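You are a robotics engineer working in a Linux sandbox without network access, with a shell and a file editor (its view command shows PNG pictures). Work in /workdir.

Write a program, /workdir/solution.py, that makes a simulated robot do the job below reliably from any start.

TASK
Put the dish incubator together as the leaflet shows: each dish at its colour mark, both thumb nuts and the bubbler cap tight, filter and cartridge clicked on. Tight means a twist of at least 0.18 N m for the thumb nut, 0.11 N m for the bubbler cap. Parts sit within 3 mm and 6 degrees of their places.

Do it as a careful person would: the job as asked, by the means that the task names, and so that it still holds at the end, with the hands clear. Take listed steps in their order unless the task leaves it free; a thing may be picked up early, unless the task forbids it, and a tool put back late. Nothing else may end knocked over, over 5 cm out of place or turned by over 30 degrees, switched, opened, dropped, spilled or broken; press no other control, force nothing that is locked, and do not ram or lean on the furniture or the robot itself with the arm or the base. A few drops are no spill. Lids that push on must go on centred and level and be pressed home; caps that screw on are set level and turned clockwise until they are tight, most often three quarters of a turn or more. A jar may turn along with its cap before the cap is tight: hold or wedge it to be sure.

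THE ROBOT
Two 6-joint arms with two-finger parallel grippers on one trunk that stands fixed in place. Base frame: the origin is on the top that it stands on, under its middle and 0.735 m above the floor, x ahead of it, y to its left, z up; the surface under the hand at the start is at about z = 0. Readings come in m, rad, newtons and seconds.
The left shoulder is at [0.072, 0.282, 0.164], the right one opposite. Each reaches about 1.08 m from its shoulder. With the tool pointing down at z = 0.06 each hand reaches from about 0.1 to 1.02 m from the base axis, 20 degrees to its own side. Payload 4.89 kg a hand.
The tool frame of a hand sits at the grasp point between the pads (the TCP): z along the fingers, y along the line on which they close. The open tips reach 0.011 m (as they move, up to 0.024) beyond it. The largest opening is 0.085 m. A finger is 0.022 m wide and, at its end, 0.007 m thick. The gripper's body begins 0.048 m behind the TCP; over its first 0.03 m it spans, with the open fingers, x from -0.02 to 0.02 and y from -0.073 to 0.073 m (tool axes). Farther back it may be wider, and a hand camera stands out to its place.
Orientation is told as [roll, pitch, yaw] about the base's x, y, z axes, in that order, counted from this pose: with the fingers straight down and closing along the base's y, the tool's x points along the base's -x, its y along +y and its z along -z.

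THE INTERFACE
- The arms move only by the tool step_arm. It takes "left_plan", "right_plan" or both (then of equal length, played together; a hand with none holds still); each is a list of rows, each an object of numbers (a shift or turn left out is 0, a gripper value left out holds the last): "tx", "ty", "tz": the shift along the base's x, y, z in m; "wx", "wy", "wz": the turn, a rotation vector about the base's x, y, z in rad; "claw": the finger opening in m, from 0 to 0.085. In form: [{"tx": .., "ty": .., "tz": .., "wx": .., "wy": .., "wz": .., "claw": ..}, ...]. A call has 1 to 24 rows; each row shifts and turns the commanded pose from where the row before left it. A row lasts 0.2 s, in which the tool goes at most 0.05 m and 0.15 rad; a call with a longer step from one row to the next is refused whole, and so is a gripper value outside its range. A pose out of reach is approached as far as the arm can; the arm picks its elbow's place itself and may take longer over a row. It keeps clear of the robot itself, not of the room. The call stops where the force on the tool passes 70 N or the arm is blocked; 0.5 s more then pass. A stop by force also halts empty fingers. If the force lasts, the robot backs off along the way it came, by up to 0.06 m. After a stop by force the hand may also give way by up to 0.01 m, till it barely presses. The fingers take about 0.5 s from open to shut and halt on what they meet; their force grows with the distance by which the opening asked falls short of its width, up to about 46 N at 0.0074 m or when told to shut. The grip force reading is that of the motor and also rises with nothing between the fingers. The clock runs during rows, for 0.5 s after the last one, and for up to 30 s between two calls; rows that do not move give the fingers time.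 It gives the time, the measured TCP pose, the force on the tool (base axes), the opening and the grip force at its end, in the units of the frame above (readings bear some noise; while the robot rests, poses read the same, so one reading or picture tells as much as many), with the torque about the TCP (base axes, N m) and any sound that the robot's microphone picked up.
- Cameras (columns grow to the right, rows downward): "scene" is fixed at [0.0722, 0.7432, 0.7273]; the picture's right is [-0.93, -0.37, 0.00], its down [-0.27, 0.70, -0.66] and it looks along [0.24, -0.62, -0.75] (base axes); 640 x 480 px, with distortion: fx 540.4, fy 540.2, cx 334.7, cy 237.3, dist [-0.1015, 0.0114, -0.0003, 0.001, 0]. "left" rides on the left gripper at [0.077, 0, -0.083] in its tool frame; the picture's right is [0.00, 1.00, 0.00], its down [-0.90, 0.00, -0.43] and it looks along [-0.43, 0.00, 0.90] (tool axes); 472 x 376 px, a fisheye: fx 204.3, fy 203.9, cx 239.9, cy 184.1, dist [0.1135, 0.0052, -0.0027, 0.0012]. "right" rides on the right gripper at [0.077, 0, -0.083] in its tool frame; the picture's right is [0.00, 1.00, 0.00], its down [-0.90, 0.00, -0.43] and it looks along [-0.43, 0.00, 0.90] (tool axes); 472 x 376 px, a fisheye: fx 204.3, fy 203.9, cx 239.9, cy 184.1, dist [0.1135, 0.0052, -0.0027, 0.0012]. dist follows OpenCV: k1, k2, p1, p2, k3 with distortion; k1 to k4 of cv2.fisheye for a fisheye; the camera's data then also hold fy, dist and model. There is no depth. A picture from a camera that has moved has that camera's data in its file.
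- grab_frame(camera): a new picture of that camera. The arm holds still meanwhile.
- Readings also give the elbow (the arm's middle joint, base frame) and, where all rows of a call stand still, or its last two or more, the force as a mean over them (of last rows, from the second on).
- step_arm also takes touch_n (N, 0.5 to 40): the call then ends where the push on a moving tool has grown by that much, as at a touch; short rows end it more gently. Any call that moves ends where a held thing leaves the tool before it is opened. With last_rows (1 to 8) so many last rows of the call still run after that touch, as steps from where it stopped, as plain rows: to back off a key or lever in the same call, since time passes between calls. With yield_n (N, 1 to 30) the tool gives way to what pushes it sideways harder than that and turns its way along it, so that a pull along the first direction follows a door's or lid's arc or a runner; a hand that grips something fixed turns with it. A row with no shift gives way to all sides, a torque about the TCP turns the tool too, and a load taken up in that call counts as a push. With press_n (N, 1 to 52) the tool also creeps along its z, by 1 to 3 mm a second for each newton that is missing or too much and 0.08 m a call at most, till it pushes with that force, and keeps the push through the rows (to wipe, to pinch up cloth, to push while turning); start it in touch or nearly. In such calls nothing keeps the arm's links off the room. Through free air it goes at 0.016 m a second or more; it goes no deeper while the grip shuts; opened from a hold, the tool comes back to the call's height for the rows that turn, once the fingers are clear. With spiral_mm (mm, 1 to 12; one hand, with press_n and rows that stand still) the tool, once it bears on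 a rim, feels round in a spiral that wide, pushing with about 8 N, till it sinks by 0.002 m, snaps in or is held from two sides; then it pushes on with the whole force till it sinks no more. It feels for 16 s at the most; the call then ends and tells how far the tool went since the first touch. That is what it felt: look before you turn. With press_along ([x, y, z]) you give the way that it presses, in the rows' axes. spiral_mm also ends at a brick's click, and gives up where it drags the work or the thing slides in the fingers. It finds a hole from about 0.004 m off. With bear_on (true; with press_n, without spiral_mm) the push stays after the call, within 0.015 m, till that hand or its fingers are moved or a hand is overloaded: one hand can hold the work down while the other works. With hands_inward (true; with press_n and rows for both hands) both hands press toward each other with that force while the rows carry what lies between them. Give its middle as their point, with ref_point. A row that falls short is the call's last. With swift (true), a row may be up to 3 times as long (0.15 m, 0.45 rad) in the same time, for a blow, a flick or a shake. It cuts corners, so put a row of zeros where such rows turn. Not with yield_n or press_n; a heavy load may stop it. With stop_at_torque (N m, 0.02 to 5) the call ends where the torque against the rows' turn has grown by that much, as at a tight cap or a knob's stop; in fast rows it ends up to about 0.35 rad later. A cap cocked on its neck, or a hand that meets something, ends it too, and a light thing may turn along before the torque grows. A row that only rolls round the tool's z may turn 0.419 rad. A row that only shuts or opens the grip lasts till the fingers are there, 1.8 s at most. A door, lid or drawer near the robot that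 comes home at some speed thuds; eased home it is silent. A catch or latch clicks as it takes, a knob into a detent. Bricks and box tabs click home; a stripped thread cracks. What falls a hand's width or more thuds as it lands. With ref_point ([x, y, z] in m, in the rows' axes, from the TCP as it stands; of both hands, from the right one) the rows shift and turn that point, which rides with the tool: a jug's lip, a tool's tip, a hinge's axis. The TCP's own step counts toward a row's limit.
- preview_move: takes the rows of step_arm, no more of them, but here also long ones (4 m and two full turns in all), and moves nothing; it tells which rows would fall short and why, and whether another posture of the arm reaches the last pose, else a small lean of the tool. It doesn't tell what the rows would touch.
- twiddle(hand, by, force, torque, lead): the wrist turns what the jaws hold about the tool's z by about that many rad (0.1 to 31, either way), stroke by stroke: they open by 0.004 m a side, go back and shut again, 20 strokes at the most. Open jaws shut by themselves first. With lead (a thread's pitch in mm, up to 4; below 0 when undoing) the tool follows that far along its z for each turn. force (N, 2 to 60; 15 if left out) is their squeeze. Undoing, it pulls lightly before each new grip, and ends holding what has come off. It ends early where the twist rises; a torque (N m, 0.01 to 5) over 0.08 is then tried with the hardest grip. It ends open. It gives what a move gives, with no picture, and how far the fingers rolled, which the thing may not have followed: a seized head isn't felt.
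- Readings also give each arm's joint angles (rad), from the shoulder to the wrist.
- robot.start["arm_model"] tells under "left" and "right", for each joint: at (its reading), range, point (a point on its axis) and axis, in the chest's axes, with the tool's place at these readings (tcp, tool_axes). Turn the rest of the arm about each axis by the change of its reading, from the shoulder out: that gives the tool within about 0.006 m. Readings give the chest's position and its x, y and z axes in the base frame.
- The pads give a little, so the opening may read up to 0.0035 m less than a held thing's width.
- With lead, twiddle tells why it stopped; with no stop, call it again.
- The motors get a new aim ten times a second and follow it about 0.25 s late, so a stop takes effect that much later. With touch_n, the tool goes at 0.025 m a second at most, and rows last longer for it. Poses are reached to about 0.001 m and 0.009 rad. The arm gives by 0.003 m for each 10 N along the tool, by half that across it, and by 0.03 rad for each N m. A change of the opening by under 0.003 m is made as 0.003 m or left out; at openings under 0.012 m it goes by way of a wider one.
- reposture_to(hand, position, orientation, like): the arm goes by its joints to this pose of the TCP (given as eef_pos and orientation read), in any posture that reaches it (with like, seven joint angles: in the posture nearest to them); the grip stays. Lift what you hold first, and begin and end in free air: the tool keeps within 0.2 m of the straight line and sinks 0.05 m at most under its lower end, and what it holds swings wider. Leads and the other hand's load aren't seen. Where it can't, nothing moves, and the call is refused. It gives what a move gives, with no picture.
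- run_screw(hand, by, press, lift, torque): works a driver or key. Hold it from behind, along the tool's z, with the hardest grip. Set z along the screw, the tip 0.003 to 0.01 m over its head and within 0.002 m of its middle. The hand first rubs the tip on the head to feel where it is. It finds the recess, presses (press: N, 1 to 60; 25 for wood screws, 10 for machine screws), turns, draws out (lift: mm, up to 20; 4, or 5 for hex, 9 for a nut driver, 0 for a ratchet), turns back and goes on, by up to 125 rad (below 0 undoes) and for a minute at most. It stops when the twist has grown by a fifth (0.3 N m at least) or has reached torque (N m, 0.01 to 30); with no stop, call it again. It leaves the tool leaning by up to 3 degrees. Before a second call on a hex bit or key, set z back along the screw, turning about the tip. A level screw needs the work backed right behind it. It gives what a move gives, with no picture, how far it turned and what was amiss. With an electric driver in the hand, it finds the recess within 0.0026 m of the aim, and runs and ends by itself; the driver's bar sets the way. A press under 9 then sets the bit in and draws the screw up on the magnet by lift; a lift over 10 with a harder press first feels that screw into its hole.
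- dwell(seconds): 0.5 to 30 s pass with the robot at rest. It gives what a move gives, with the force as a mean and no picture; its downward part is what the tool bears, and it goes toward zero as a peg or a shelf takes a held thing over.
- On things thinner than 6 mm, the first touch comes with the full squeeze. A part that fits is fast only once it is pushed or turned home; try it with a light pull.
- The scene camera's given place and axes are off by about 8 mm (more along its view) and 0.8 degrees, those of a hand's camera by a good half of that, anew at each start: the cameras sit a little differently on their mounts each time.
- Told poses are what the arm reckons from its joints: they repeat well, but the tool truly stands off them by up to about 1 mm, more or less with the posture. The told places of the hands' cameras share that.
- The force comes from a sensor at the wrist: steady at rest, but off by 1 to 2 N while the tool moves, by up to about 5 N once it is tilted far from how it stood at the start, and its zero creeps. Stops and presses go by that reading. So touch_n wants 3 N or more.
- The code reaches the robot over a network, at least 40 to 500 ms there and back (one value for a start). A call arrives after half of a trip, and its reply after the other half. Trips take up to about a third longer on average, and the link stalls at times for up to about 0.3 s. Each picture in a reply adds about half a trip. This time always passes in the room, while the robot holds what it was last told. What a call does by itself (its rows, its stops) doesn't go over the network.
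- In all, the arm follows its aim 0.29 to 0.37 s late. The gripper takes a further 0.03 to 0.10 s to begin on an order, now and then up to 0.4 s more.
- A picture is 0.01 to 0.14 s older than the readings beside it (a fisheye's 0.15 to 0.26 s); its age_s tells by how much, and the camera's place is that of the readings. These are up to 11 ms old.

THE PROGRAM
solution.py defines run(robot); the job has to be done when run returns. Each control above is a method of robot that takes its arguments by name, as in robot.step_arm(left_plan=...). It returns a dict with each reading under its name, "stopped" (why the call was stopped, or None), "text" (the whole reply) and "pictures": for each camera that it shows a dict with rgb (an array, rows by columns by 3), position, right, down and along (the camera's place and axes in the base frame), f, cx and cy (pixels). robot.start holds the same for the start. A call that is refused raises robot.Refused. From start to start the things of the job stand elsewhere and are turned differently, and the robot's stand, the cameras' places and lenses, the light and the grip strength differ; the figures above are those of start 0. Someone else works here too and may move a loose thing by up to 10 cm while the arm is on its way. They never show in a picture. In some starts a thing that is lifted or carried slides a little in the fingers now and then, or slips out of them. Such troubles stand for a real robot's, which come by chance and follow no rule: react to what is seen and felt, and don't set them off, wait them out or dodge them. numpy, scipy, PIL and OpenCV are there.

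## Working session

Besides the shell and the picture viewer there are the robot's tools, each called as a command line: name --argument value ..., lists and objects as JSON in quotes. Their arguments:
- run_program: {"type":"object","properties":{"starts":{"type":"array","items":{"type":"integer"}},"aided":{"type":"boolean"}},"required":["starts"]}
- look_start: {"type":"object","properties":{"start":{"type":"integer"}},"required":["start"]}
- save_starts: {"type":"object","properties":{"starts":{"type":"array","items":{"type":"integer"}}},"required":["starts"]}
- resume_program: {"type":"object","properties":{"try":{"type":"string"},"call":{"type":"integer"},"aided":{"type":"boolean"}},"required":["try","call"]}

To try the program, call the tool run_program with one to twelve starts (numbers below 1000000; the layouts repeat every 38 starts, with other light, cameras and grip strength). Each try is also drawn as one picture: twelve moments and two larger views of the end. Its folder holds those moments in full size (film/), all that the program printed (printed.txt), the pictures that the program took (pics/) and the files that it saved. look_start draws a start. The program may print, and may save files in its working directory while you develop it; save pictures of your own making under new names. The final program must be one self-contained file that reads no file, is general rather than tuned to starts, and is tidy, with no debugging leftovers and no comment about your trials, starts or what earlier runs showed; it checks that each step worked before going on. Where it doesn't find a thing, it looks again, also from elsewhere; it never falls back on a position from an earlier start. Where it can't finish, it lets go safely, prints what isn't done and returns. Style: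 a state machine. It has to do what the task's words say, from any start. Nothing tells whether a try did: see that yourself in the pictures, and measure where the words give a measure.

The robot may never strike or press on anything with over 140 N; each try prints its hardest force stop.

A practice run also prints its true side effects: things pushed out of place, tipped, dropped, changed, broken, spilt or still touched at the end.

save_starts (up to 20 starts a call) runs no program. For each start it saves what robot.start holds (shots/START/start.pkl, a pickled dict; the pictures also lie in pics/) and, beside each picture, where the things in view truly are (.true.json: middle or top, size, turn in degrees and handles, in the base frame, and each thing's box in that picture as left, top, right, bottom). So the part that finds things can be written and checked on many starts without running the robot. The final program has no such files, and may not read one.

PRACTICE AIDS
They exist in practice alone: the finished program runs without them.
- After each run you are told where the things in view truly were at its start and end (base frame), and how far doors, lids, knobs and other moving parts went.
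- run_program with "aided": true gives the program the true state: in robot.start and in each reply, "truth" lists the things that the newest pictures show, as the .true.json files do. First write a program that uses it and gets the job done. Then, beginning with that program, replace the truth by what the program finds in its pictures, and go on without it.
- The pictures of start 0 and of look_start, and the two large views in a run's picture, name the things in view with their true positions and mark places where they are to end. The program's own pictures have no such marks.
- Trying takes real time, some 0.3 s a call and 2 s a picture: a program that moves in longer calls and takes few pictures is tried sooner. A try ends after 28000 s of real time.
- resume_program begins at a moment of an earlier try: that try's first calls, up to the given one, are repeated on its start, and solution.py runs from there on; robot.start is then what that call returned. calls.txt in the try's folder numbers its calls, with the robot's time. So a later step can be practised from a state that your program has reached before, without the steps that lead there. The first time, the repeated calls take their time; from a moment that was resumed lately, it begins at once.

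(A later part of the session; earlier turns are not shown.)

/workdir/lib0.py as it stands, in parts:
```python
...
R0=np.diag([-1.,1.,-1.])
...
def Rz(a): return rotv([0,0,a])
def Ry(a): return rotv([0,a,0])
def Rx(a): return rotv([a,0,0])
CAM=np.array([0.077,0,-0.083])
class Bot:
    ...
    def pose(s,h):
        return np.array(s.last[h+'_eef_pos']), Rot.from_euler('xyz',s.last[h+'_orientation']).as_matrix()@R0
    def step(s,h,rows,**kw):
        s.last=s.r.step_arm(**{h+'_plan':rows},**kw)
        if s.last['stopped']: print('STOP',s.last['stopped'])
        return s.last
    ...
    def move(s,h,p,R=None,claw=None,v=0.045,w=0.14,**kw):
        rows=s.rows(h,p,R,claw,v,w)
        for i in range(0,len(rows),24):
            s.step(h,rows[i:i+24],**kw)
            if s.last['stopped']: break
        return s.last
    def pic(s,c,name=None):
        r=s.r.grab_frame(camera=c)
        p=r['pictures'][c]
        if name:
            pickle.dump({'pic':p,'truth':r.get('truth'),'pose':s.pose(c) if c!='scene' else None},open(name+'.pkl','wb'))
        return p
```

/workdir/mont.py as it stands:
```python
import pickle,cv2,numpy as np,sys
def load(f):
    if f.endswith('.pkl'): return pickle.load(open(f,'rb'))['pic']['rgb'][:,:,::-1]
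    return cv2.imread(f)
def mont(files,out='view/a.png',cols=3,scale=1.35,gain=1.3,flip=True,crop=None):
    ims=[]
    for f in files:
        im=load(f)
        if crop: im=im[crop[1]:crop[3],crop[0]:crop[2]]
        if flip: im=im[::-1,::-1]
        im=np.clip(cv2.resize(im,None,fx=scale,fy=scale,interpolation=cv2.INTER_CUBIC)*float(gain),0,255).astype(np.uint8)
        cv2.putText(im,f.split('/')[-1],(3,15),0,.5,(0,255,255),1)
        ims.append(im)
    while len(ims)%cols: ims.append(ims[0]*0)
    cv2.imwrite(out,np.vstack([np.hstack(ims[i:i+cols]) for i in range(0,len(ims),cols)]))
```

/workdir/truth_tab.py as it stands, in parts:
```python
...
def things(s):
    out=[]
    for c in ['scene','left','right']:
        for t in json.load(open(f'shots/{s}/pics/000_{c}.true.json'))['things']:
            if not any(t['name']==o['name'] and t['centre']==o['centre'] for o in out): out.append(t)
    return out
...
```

View /workdir/view/a.png

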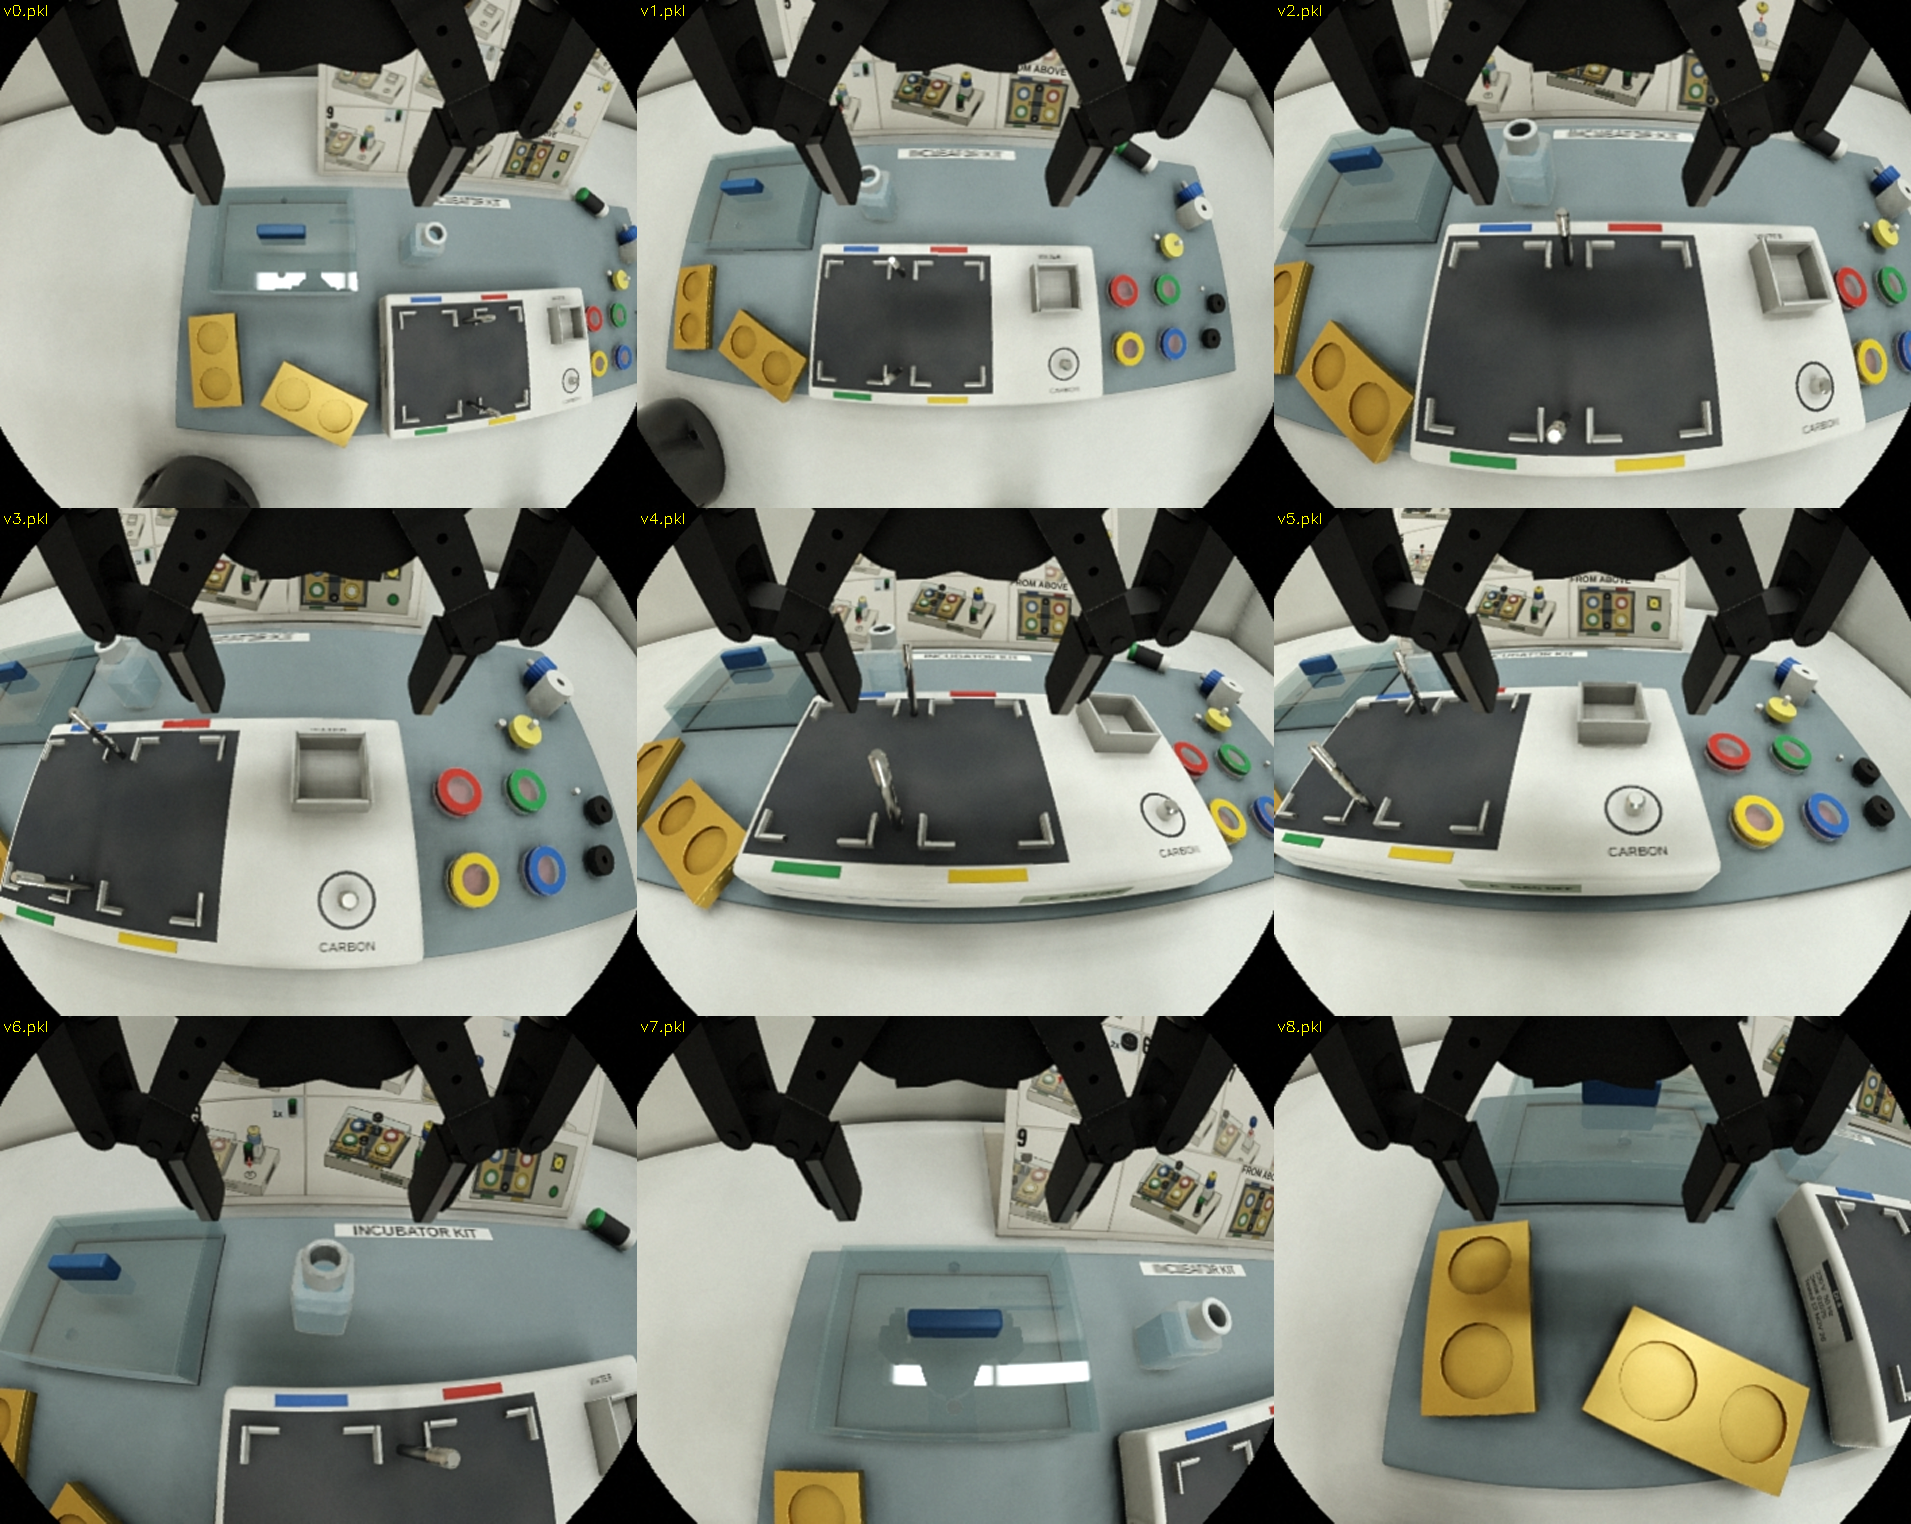

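View /workdir/view/b.png

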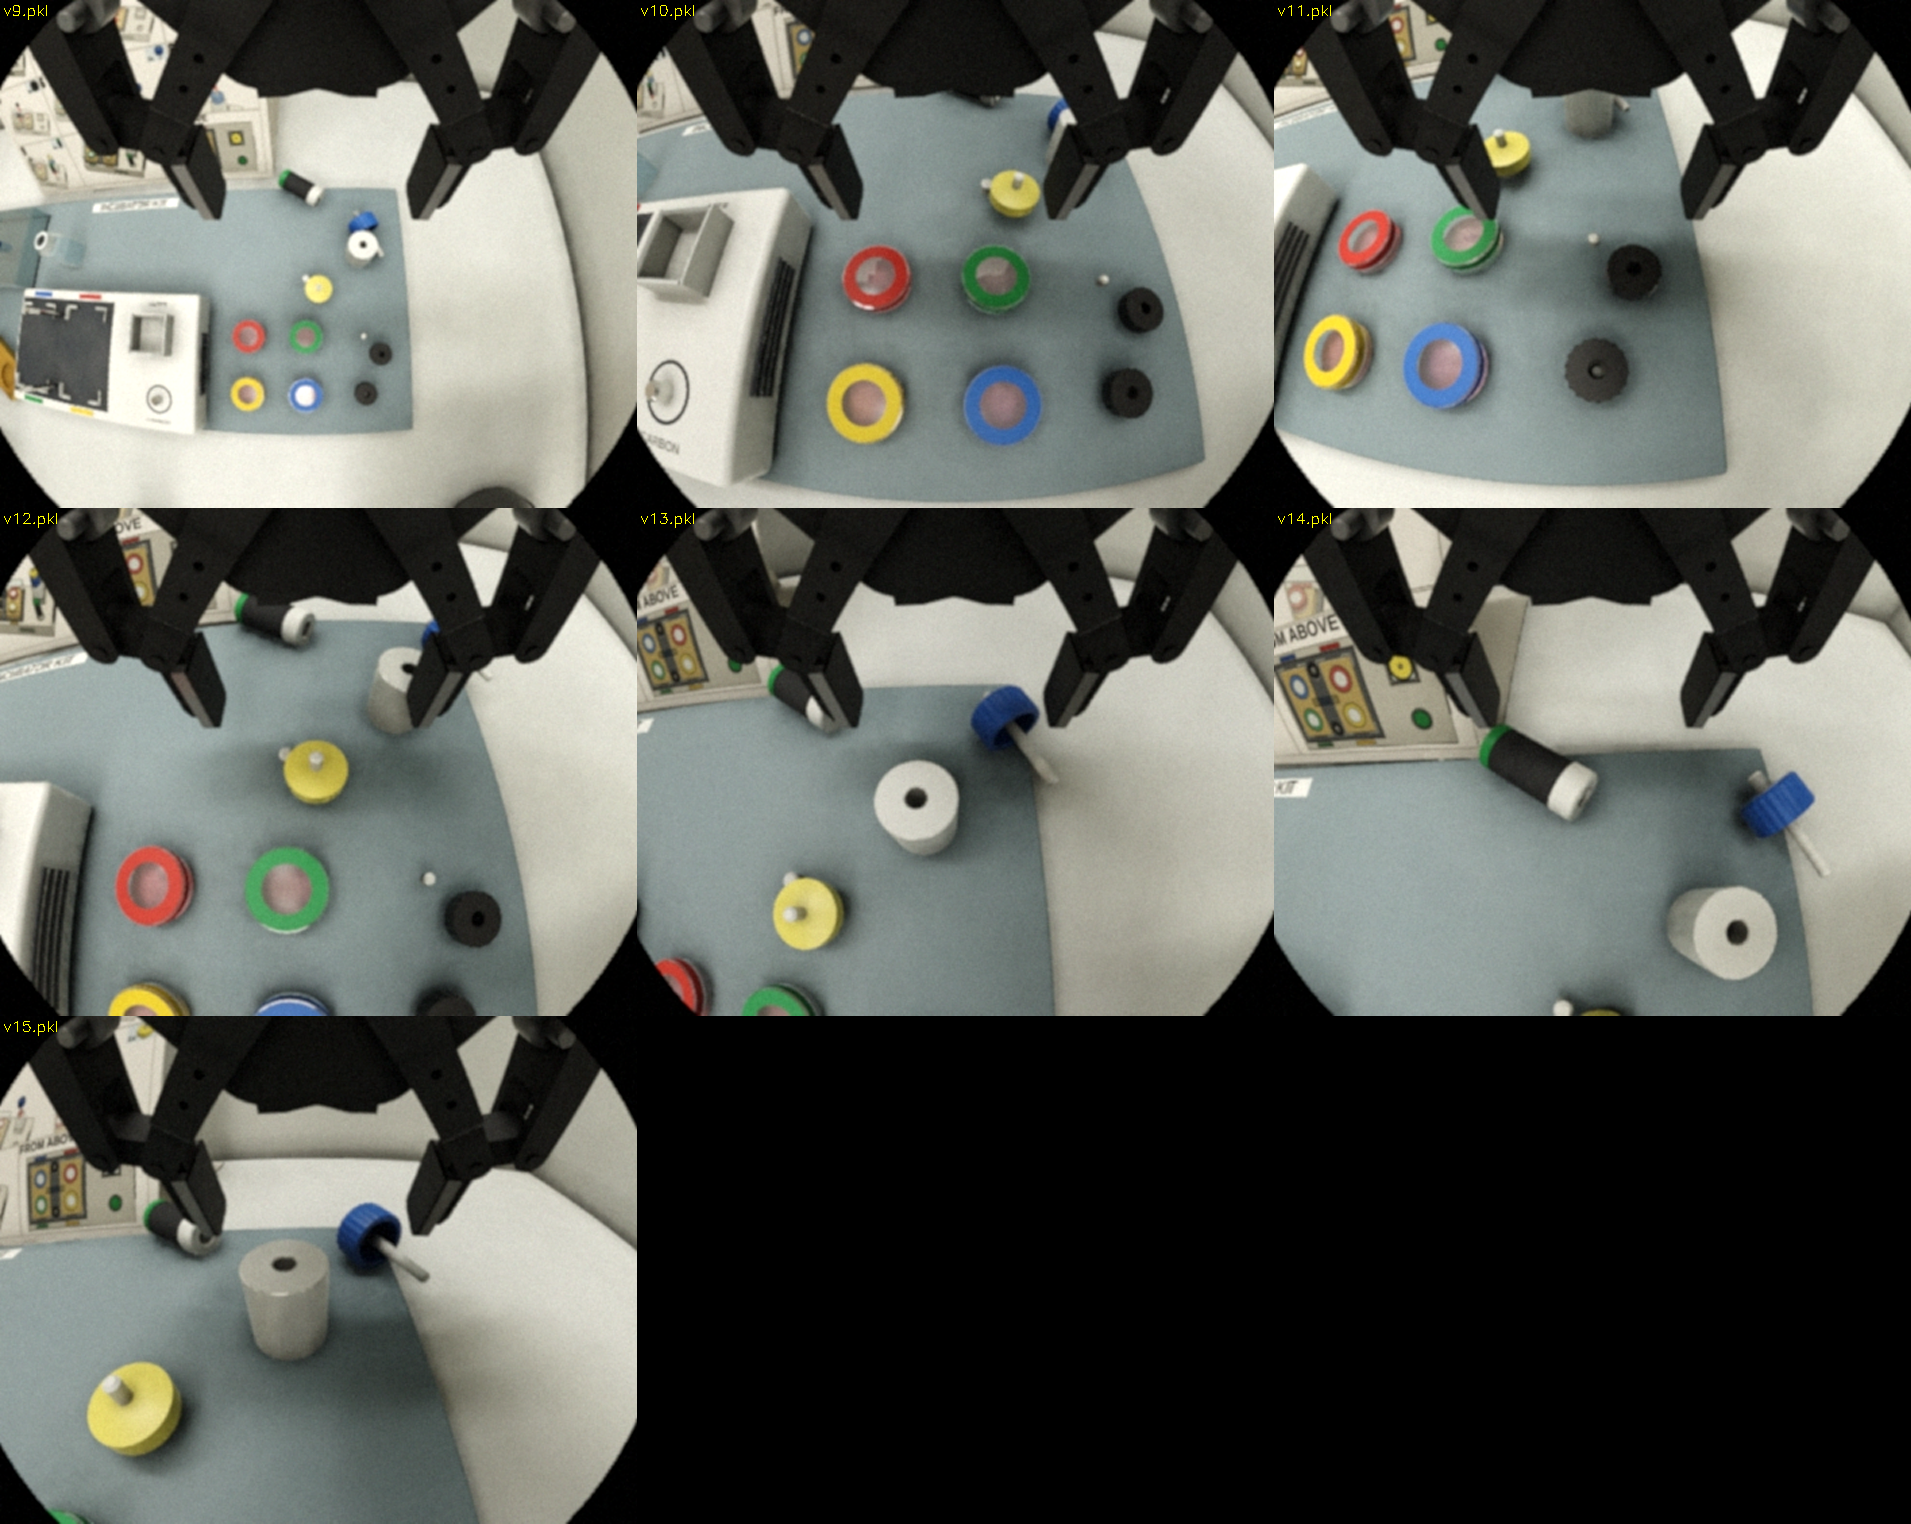

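```bash
cd /workdir
cat > cam0.py <<'E'
import numpy as np,pickle,cv2
from scipy.spatial.transform import Rotation as Rot
from scipy.ndimage import map_coordinates
def rotv(v): return Rot.from_rotvec(v).as_matrix()
class V:
    def __init__(s,f):
        d=pickle.load(open(f,'rb')); p=d['pic']; s.d=d; s.p=p
        s.img=p['rgb'].astype(np.float32)
        s.R0=Rot.from_matrix(np.array([p['right'],p['down'],p['along']]).T).as_matrix(); s.t0=np.array(p['position'])
        s.set(np.zeros(6))
    def set(s,c):
        s.t=s.t0+s.R0@c[:3]; s.R=s.R0@rotv(c[3:6]); s.k=np.r_[c[6:],np.zeros(4)][:4]
    def proj(s,P):
        q=(P-s.t)@s.R; p=s.p
        r=np.hypot(q[...,0],q[...,1])+1e-12; th=np.arctan2(r,q[...,2]); k=p['dist']; t2=th*th
        td=th*(1+t2*(k[0]+s.k[3]+t2*(k[1]+t2*(k[2]+t2*k[3]))))/r*(1+s.k[0])
        return np.stack([p['f']*td*q[...,0]+p['cx']+s.k[1],p['fy']*td*q[...,1]+p['cy']+s.k[2]],-1)
    def ortho(s,c,yaw,z,hu,hv,res=0.0003):
        u=np.arange(hu,-hu,-res);v=np.arange(hv,-hv,-res)
        U,W=np.meshgrid(u,v,indexing='ij')
        P=np.stack([c[0]+np.cos(yaw)*U-np.sin(yaw)*W,c[1]+np.sin(yaw)*U+np.cos(yaw)*W,U*0+z],-1)
        uv=s.proj(P).astype(np.float32)
        return cv2.remap(s.p['rgb'],uv[...,0],uv[...,1],cv2.INTER_CUBIC)[:,:,::-1].copy()
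def grid(im,hu,hv,res,step=0.01):
    for a in np.arange(-0.3,0.3,step):
        a=round(a,4);big=abs(round(a/0.05)*0.05-a)<1e-6
        y=int(round((hu-a)/res));x=int(round((hv-a)/res))
        cv2.line(im,(0,y),(14 if big else 6,y),(0,0,255));cv2.line(im,(x,0),(x,14 if big else 6),(0,0,255))
        if big:
            cv2.putText(im,str(int(a*1000)),(15,y+4),0,.4,(0,0,255));cv2.putText(im,str(int(a*1000)),(x-8,26),0,.4,(0,0,255))
    return im
E
python3 -c "
from cam0 import *
ims=[grid(V(f'runs/005_start0/v{k}.pkl').ortho((0.277,0.083),np.radians(4),0.046,0.09,0.15,1/3000),.09,.15,1/3000) for k in (1,2,3,4)]
cv2.imwrite('view/a.png',np.vstack([np.hstack(ims[:2]),np.hstack(ims[2:])]))
print(V('runs/005_start0/v1.pkl').d['truth'])
" | cut -c1-300
```

```text
[{'name': 'dish plate', 'centre': [0.219, 0.294, 0.015], 'size': [0.056, 0.104, 0.013], 'yaw': 157.0, 'tilt': 0, 'foot_top_z': [0.008, 0.021]}, {'name': 'dish plate', 'centre': [0.256, 0.41, 0.015], 'size': [0.056, 0.104, 0.013], 'yaw': 101.0, 'tilt': 0, 'foot_top_z': [0.008, 0.021]}, {'name': 'blue
```

View /workdir/view/a.png

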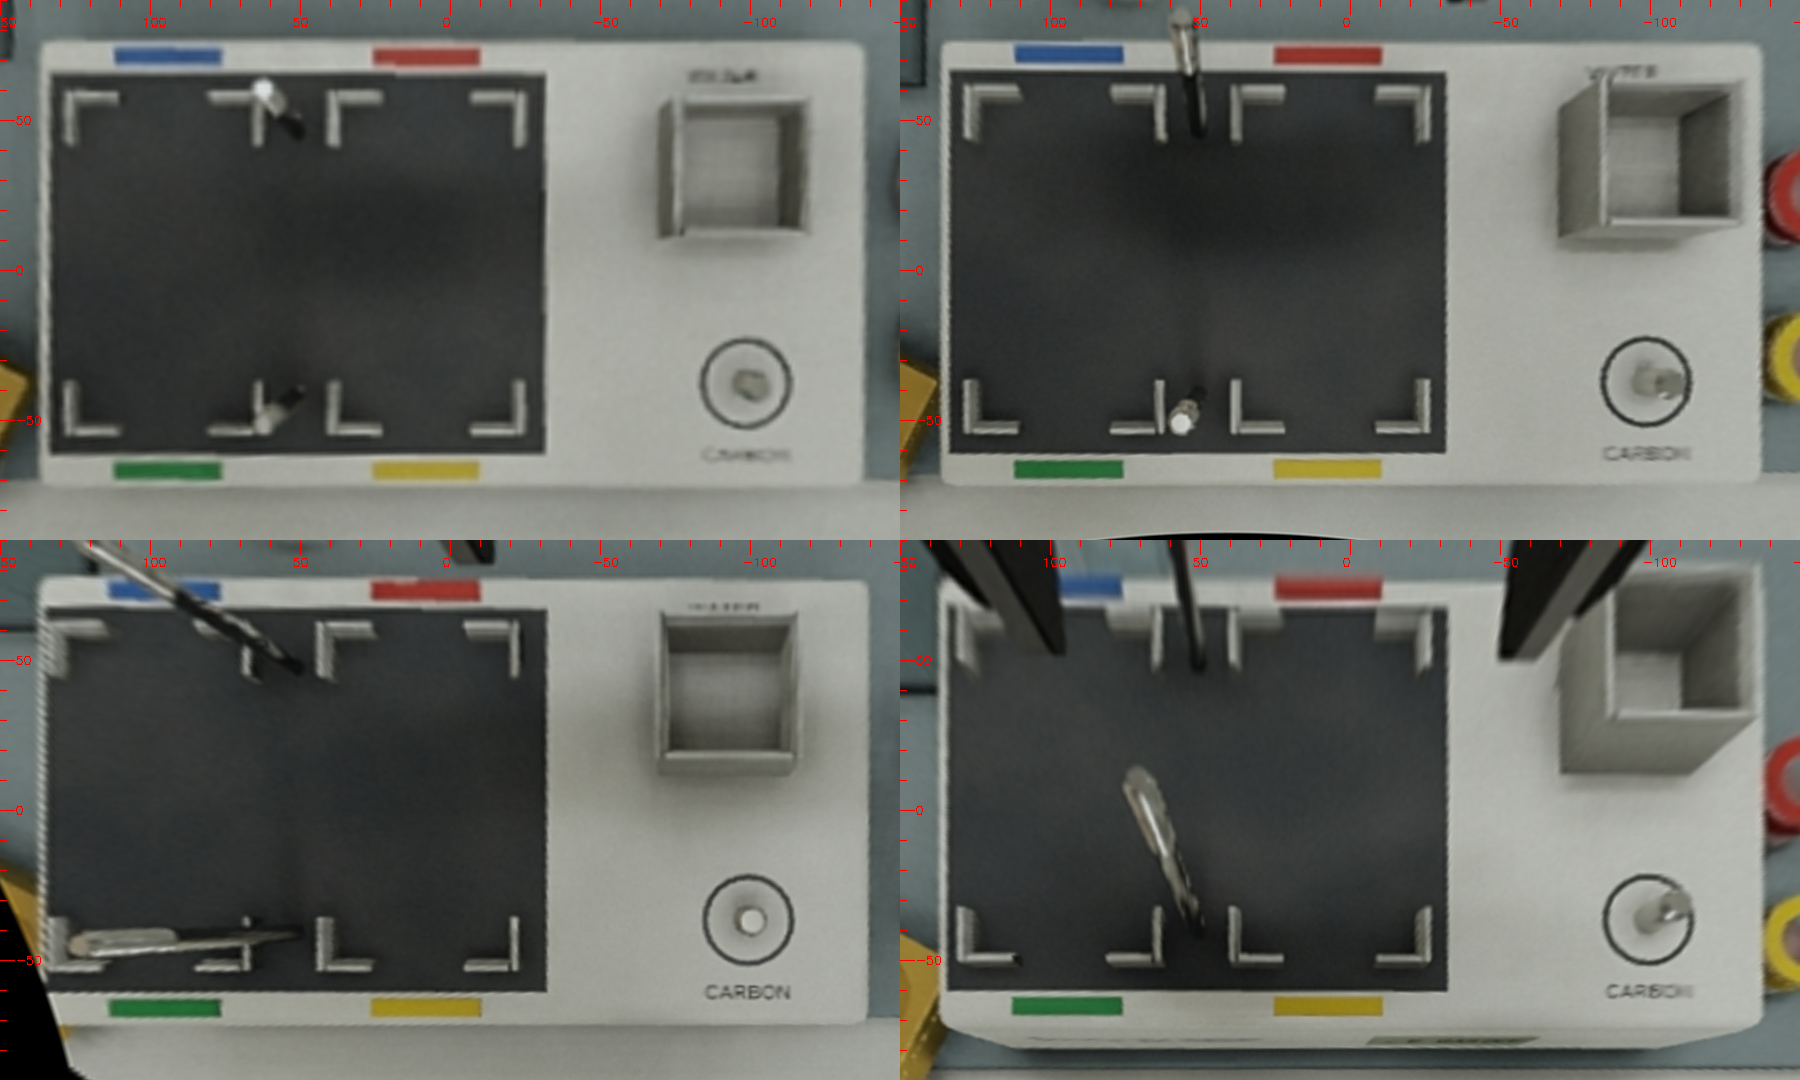

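```bash
cd /workdir; cat > exp3.py <<'E'
def run(robot):
    b=Bot(robot)
    b.move('right',[0.45,-0.6,0.33])
    b.move('left',[0.40,0.33,0.33])
    k=0
    def look(h,c,pitch,yaw=4,roll=0,up=None):
        nonlocal k
        R=Rz(np.radians(yaw))@Ry(np.radians(pitch))@Rx(np.radians(roll))@R0
        if up: 
            p,_=b.pose(h); b.move(h,[p[0],p[1],up]); q=np.array(c)-R@CAM; b.move(h,[q[0],q[1],up],R)
        b.move(h,np.array(c)-R@CAM,R)
        b.step(h,[{}])
        b.pic(h,f'v{k}');k+=1
        print(k,np.round((b.last[h+'_eef_pos']-(np.array(c)-R@CAM))*1000,1),b.last['t'])
    look('left',[0.26,0.09,0.26],0)
    look('left',[0.28,0.08,0.22],0,-86)
    look('left',[0.28,0.15,0.22],0,-86)
    look('left',[0.28,0.0,0.22],0,-86)
    look('left',[0.28,0.08,0.22],0,0)
    look('left',[0.28,0.08,0.22],0,94)
    look('left',[0.28,0.0,0.22],0,94)
    look('left',[0.28,0.08,0.22],0,150)
    look('left',[0.36,0.08,0.24],20,4)
    look('left',[0.17,0.08,0.18],-20,4)
    look('left',[0.26,0.2,0.24],0,4,-25)
    look('left',[0.26,-0.05,0.24],0,4,25)
    # small parts 12..
    look('left',[0.26,-0.17,0.16],0,4,up=0.15)
    look('left',[0.30,-0.22,0.15],0,4)
    look('left',[0.39,-0.2,0.15],0,4)
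    look('left',[0.46,-0.2,0.15],0,4)
    look('left',[0.51,-0.15,0.15],0,-40)
    look('left',[0.45,-0.22,0.15],0,-90)
    look('left',[0.30,-0.2,0.10],-35,4,up=0.15)
    look('left',[0.17,-0.2,0.10],-35,4)
    look('left',[0.36,-0.13,0.10],-35,-50)
    look('left',[0.44,-0.08,0.10],-35,-70)
    # bottle, cover 22..
    look('left',[0.405,0.18,0.19],0,4,up=0.17)
    look('left',[0.40,0.09,0.13],-35,90,up=0.17)
    look('left',[0.40,0.34,0.18],0,4,up=0.17)
    look('left',[0.25,0.34,0.12],-35,4)
    look('left',[0.24,0.35,0.14],0,4)
    b.move('left',[0.35,0.3,0.3],R0)
    # the other gripper 27..
    b.move('right',[0.35,-0.12,0.28])
    look('left',[0.33,0.14,0.40],-65,-90)
    b.step('right',[{'claw':0.037}]*3)
    b.move('right',[0.35,-0.12,0.28],Rz(np.pi/2)@R0)
    look('left',[0.33,0.14,0.40],-65,-90)
    b.move('right',[0.35,-0.12,0.28],Rz(-np.pi/2)@R0)
    look('left',[0.33,0.14,0.40],-65,-90)
E
cat lib0.py exp3.py > solution.py
```

```text
(no output)
```

run_program --starts '[0]' --aided true

```text
start 0: the program ran to its end; ended at 135 s after 107 calls; force stops 0; side effects: none; picture: runs/006_start0/film.png
truly, at the start (base frame, m): dish plate middle [0.219, 0.294, 0.015], turned 157.0 degrees; dish plate middle [0.256, 0.41, 0.015], turned 101.0 degrees; blue culture dish middle [0.263, -0.174, 0.015], turned -86.0 degrees; red culture dish middle [0.323, -0.105, 0.015], turned -86.0 degrees; green culture dish middle [0.327, -0.169, 0.015], turned -86.0 degrees; yellow culture dish middle [0.258, -0.109, 0.015], turned -86.0 degrees; chamber cover middle [0.4, 0.342, 0.037], turned -86.0 degrees; humidifier bottle middle [0.405, 0.18, 0.042], turned 88.0 degrees; thumb nut middle [0.268, -0.241, 0.015], turned -86.0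 degrees; thumb nut middle [0.313, -0.256, 0.015], turned 166.0 degrees; bubbler cap middle [0.454, -0.237, 0.025], turned 28.0 degrees; gas filter middle [0.382, -0.18, 0.024], turned -95.0 degrees; carbon cartridge middle [0.514, -0.15, 0.021], turned 64.0 degrees; incubator leaflet middle [0.618, 0.108, 0.133], turned -86.0 degrees; incubator kit board middle [0.349, 0.088, 0.023], turned -86.0 degrees
truly, at the end (base frame, m): dish plate middle [0.219, 0.294, 0.015], turned 157.0 degrees; dish plate middle [0.256, 0.41, 0.015], turned 101.0 degrees; blue culture dish middle [0.263, -0.174, 0.015], turned -86.0 degrees; red culture dish middle [0.323, -0.105, 0.015], turned -86.0 degrees; green culture dish middle [0.327, -0.169, 0.015], turned -86.0 degrees; yellow culture dish middle [0.258, -0.109, 0.015], turned -86.0 degrees; chamber cover middle [0.4, 0.342, 0.037], turned -86.0 degrees; humidifier bottle middle [0.405, 0.18, 0.042], turned 88.0 degrees; thumb nut middle [0.268, -0.241, 0.015], turned -86.0 degrees; thumb nut middle [0.313, -0.256, 0.015], turned 166.0 degrees; bubbler cap middle [0.454, -0.237, 0.025], turned 28.0 degrees; gas filter middle [0.382, -0.18, 0.024], turned -95.0 degrees; carbon cartridge middle [0.514, -0.15, 0.021], turned 64.0 degrees; incubator base middle [0.277, 0.083, 0.055], turned -86.0 degrees; incubator kit board middle [0.349, 0.088, 0.023], turned -86.0 degrees; incubator leaflet middle [0.618, 0.108, 0.133], turned -86.0 degrees
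STOP stopped in row 8 (right hand): the arm was blocked (forearm on something outside); the commanded pose is now the measured one
1 [-0.   0.3  0.7] 7.8
2 [-0.4 -0.1  0. ] 12.4
3 [-0.5 -0.8 -0.1] 15.0
4 [0.4 0.9 0. ] 17.9
5 [0.2 0.  0.2] 22.3
6 [0.2 0.2 0.2] 26.9
7 [-0.6 -0.  -0.3] 29.4
8 [15.4 -9.4 -0.1] 32.8
9 [-0.5  0.3 -0.1] 38.3
10 [ 0.1  0.2 -0.1] 41.7
11 [-0.1  0.  -0.1] 44.9
12 [-0.8 -0.1 -0.3] 48.5
13 [ 0.7 -0.3  0.1] 53.7
14 [ 0.2  0.5 -0.3] 56.3
15 [-0.3  0.4  0.9] 59.0
16 [ 0.2 -0.7 -0.9] 61.6
17 [-0.1  0.6 -0.4] 65.0
18 [ 0.2 -0.8  0.6] 68.5
19 [-0.2  0.6  0.4] 75.8
20 [23.   0.4 -0.4] 78.5
21 [-0.  -0.2  0.8] 82.0
22 [-0.2 -0.1  0. ] 84.8
23 [ 0.3 -0.2  0.3] 91.8
24 [-0.2  0.2 -0.1] 98.8
25 [-1.  -0.3  0.1] 105.9
26 [31.3 -0.6 -0.3] 108.8
27 [-0.3 -0.3  0.6] 111.8
28 [0.  0.7 0.8] 121.3
29 [ 0.3  0.1 -0.1] 128.8
30 [ 0.3  0.1 -0.1] 135.1
```

```bash
cd /workdir; python3 -c "
from mont import *
mont([f'runs/006_start0/v{k}.pkl' for k in range(14,26)],cols=3,scale=1.35,crop=(0,0,472,270))
mont([f'runs/006_start0/v{k}.pkl' for k in range(27,30)],'view/b.png',scale=1.4,gain=2)
"
```

```text
(no output)
```

```bash
cd /workdir; head -3 runs/006_start0/calls.txt; python3 -c "
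import cv2
im=cv2.imread('runs/006_start0/film.png');print(im.shape)"
```

```text
1 2.9 s step_arm
2 4.5 s step_arm
3 6.8 s step_arm
(1000, 1280, 3)
```

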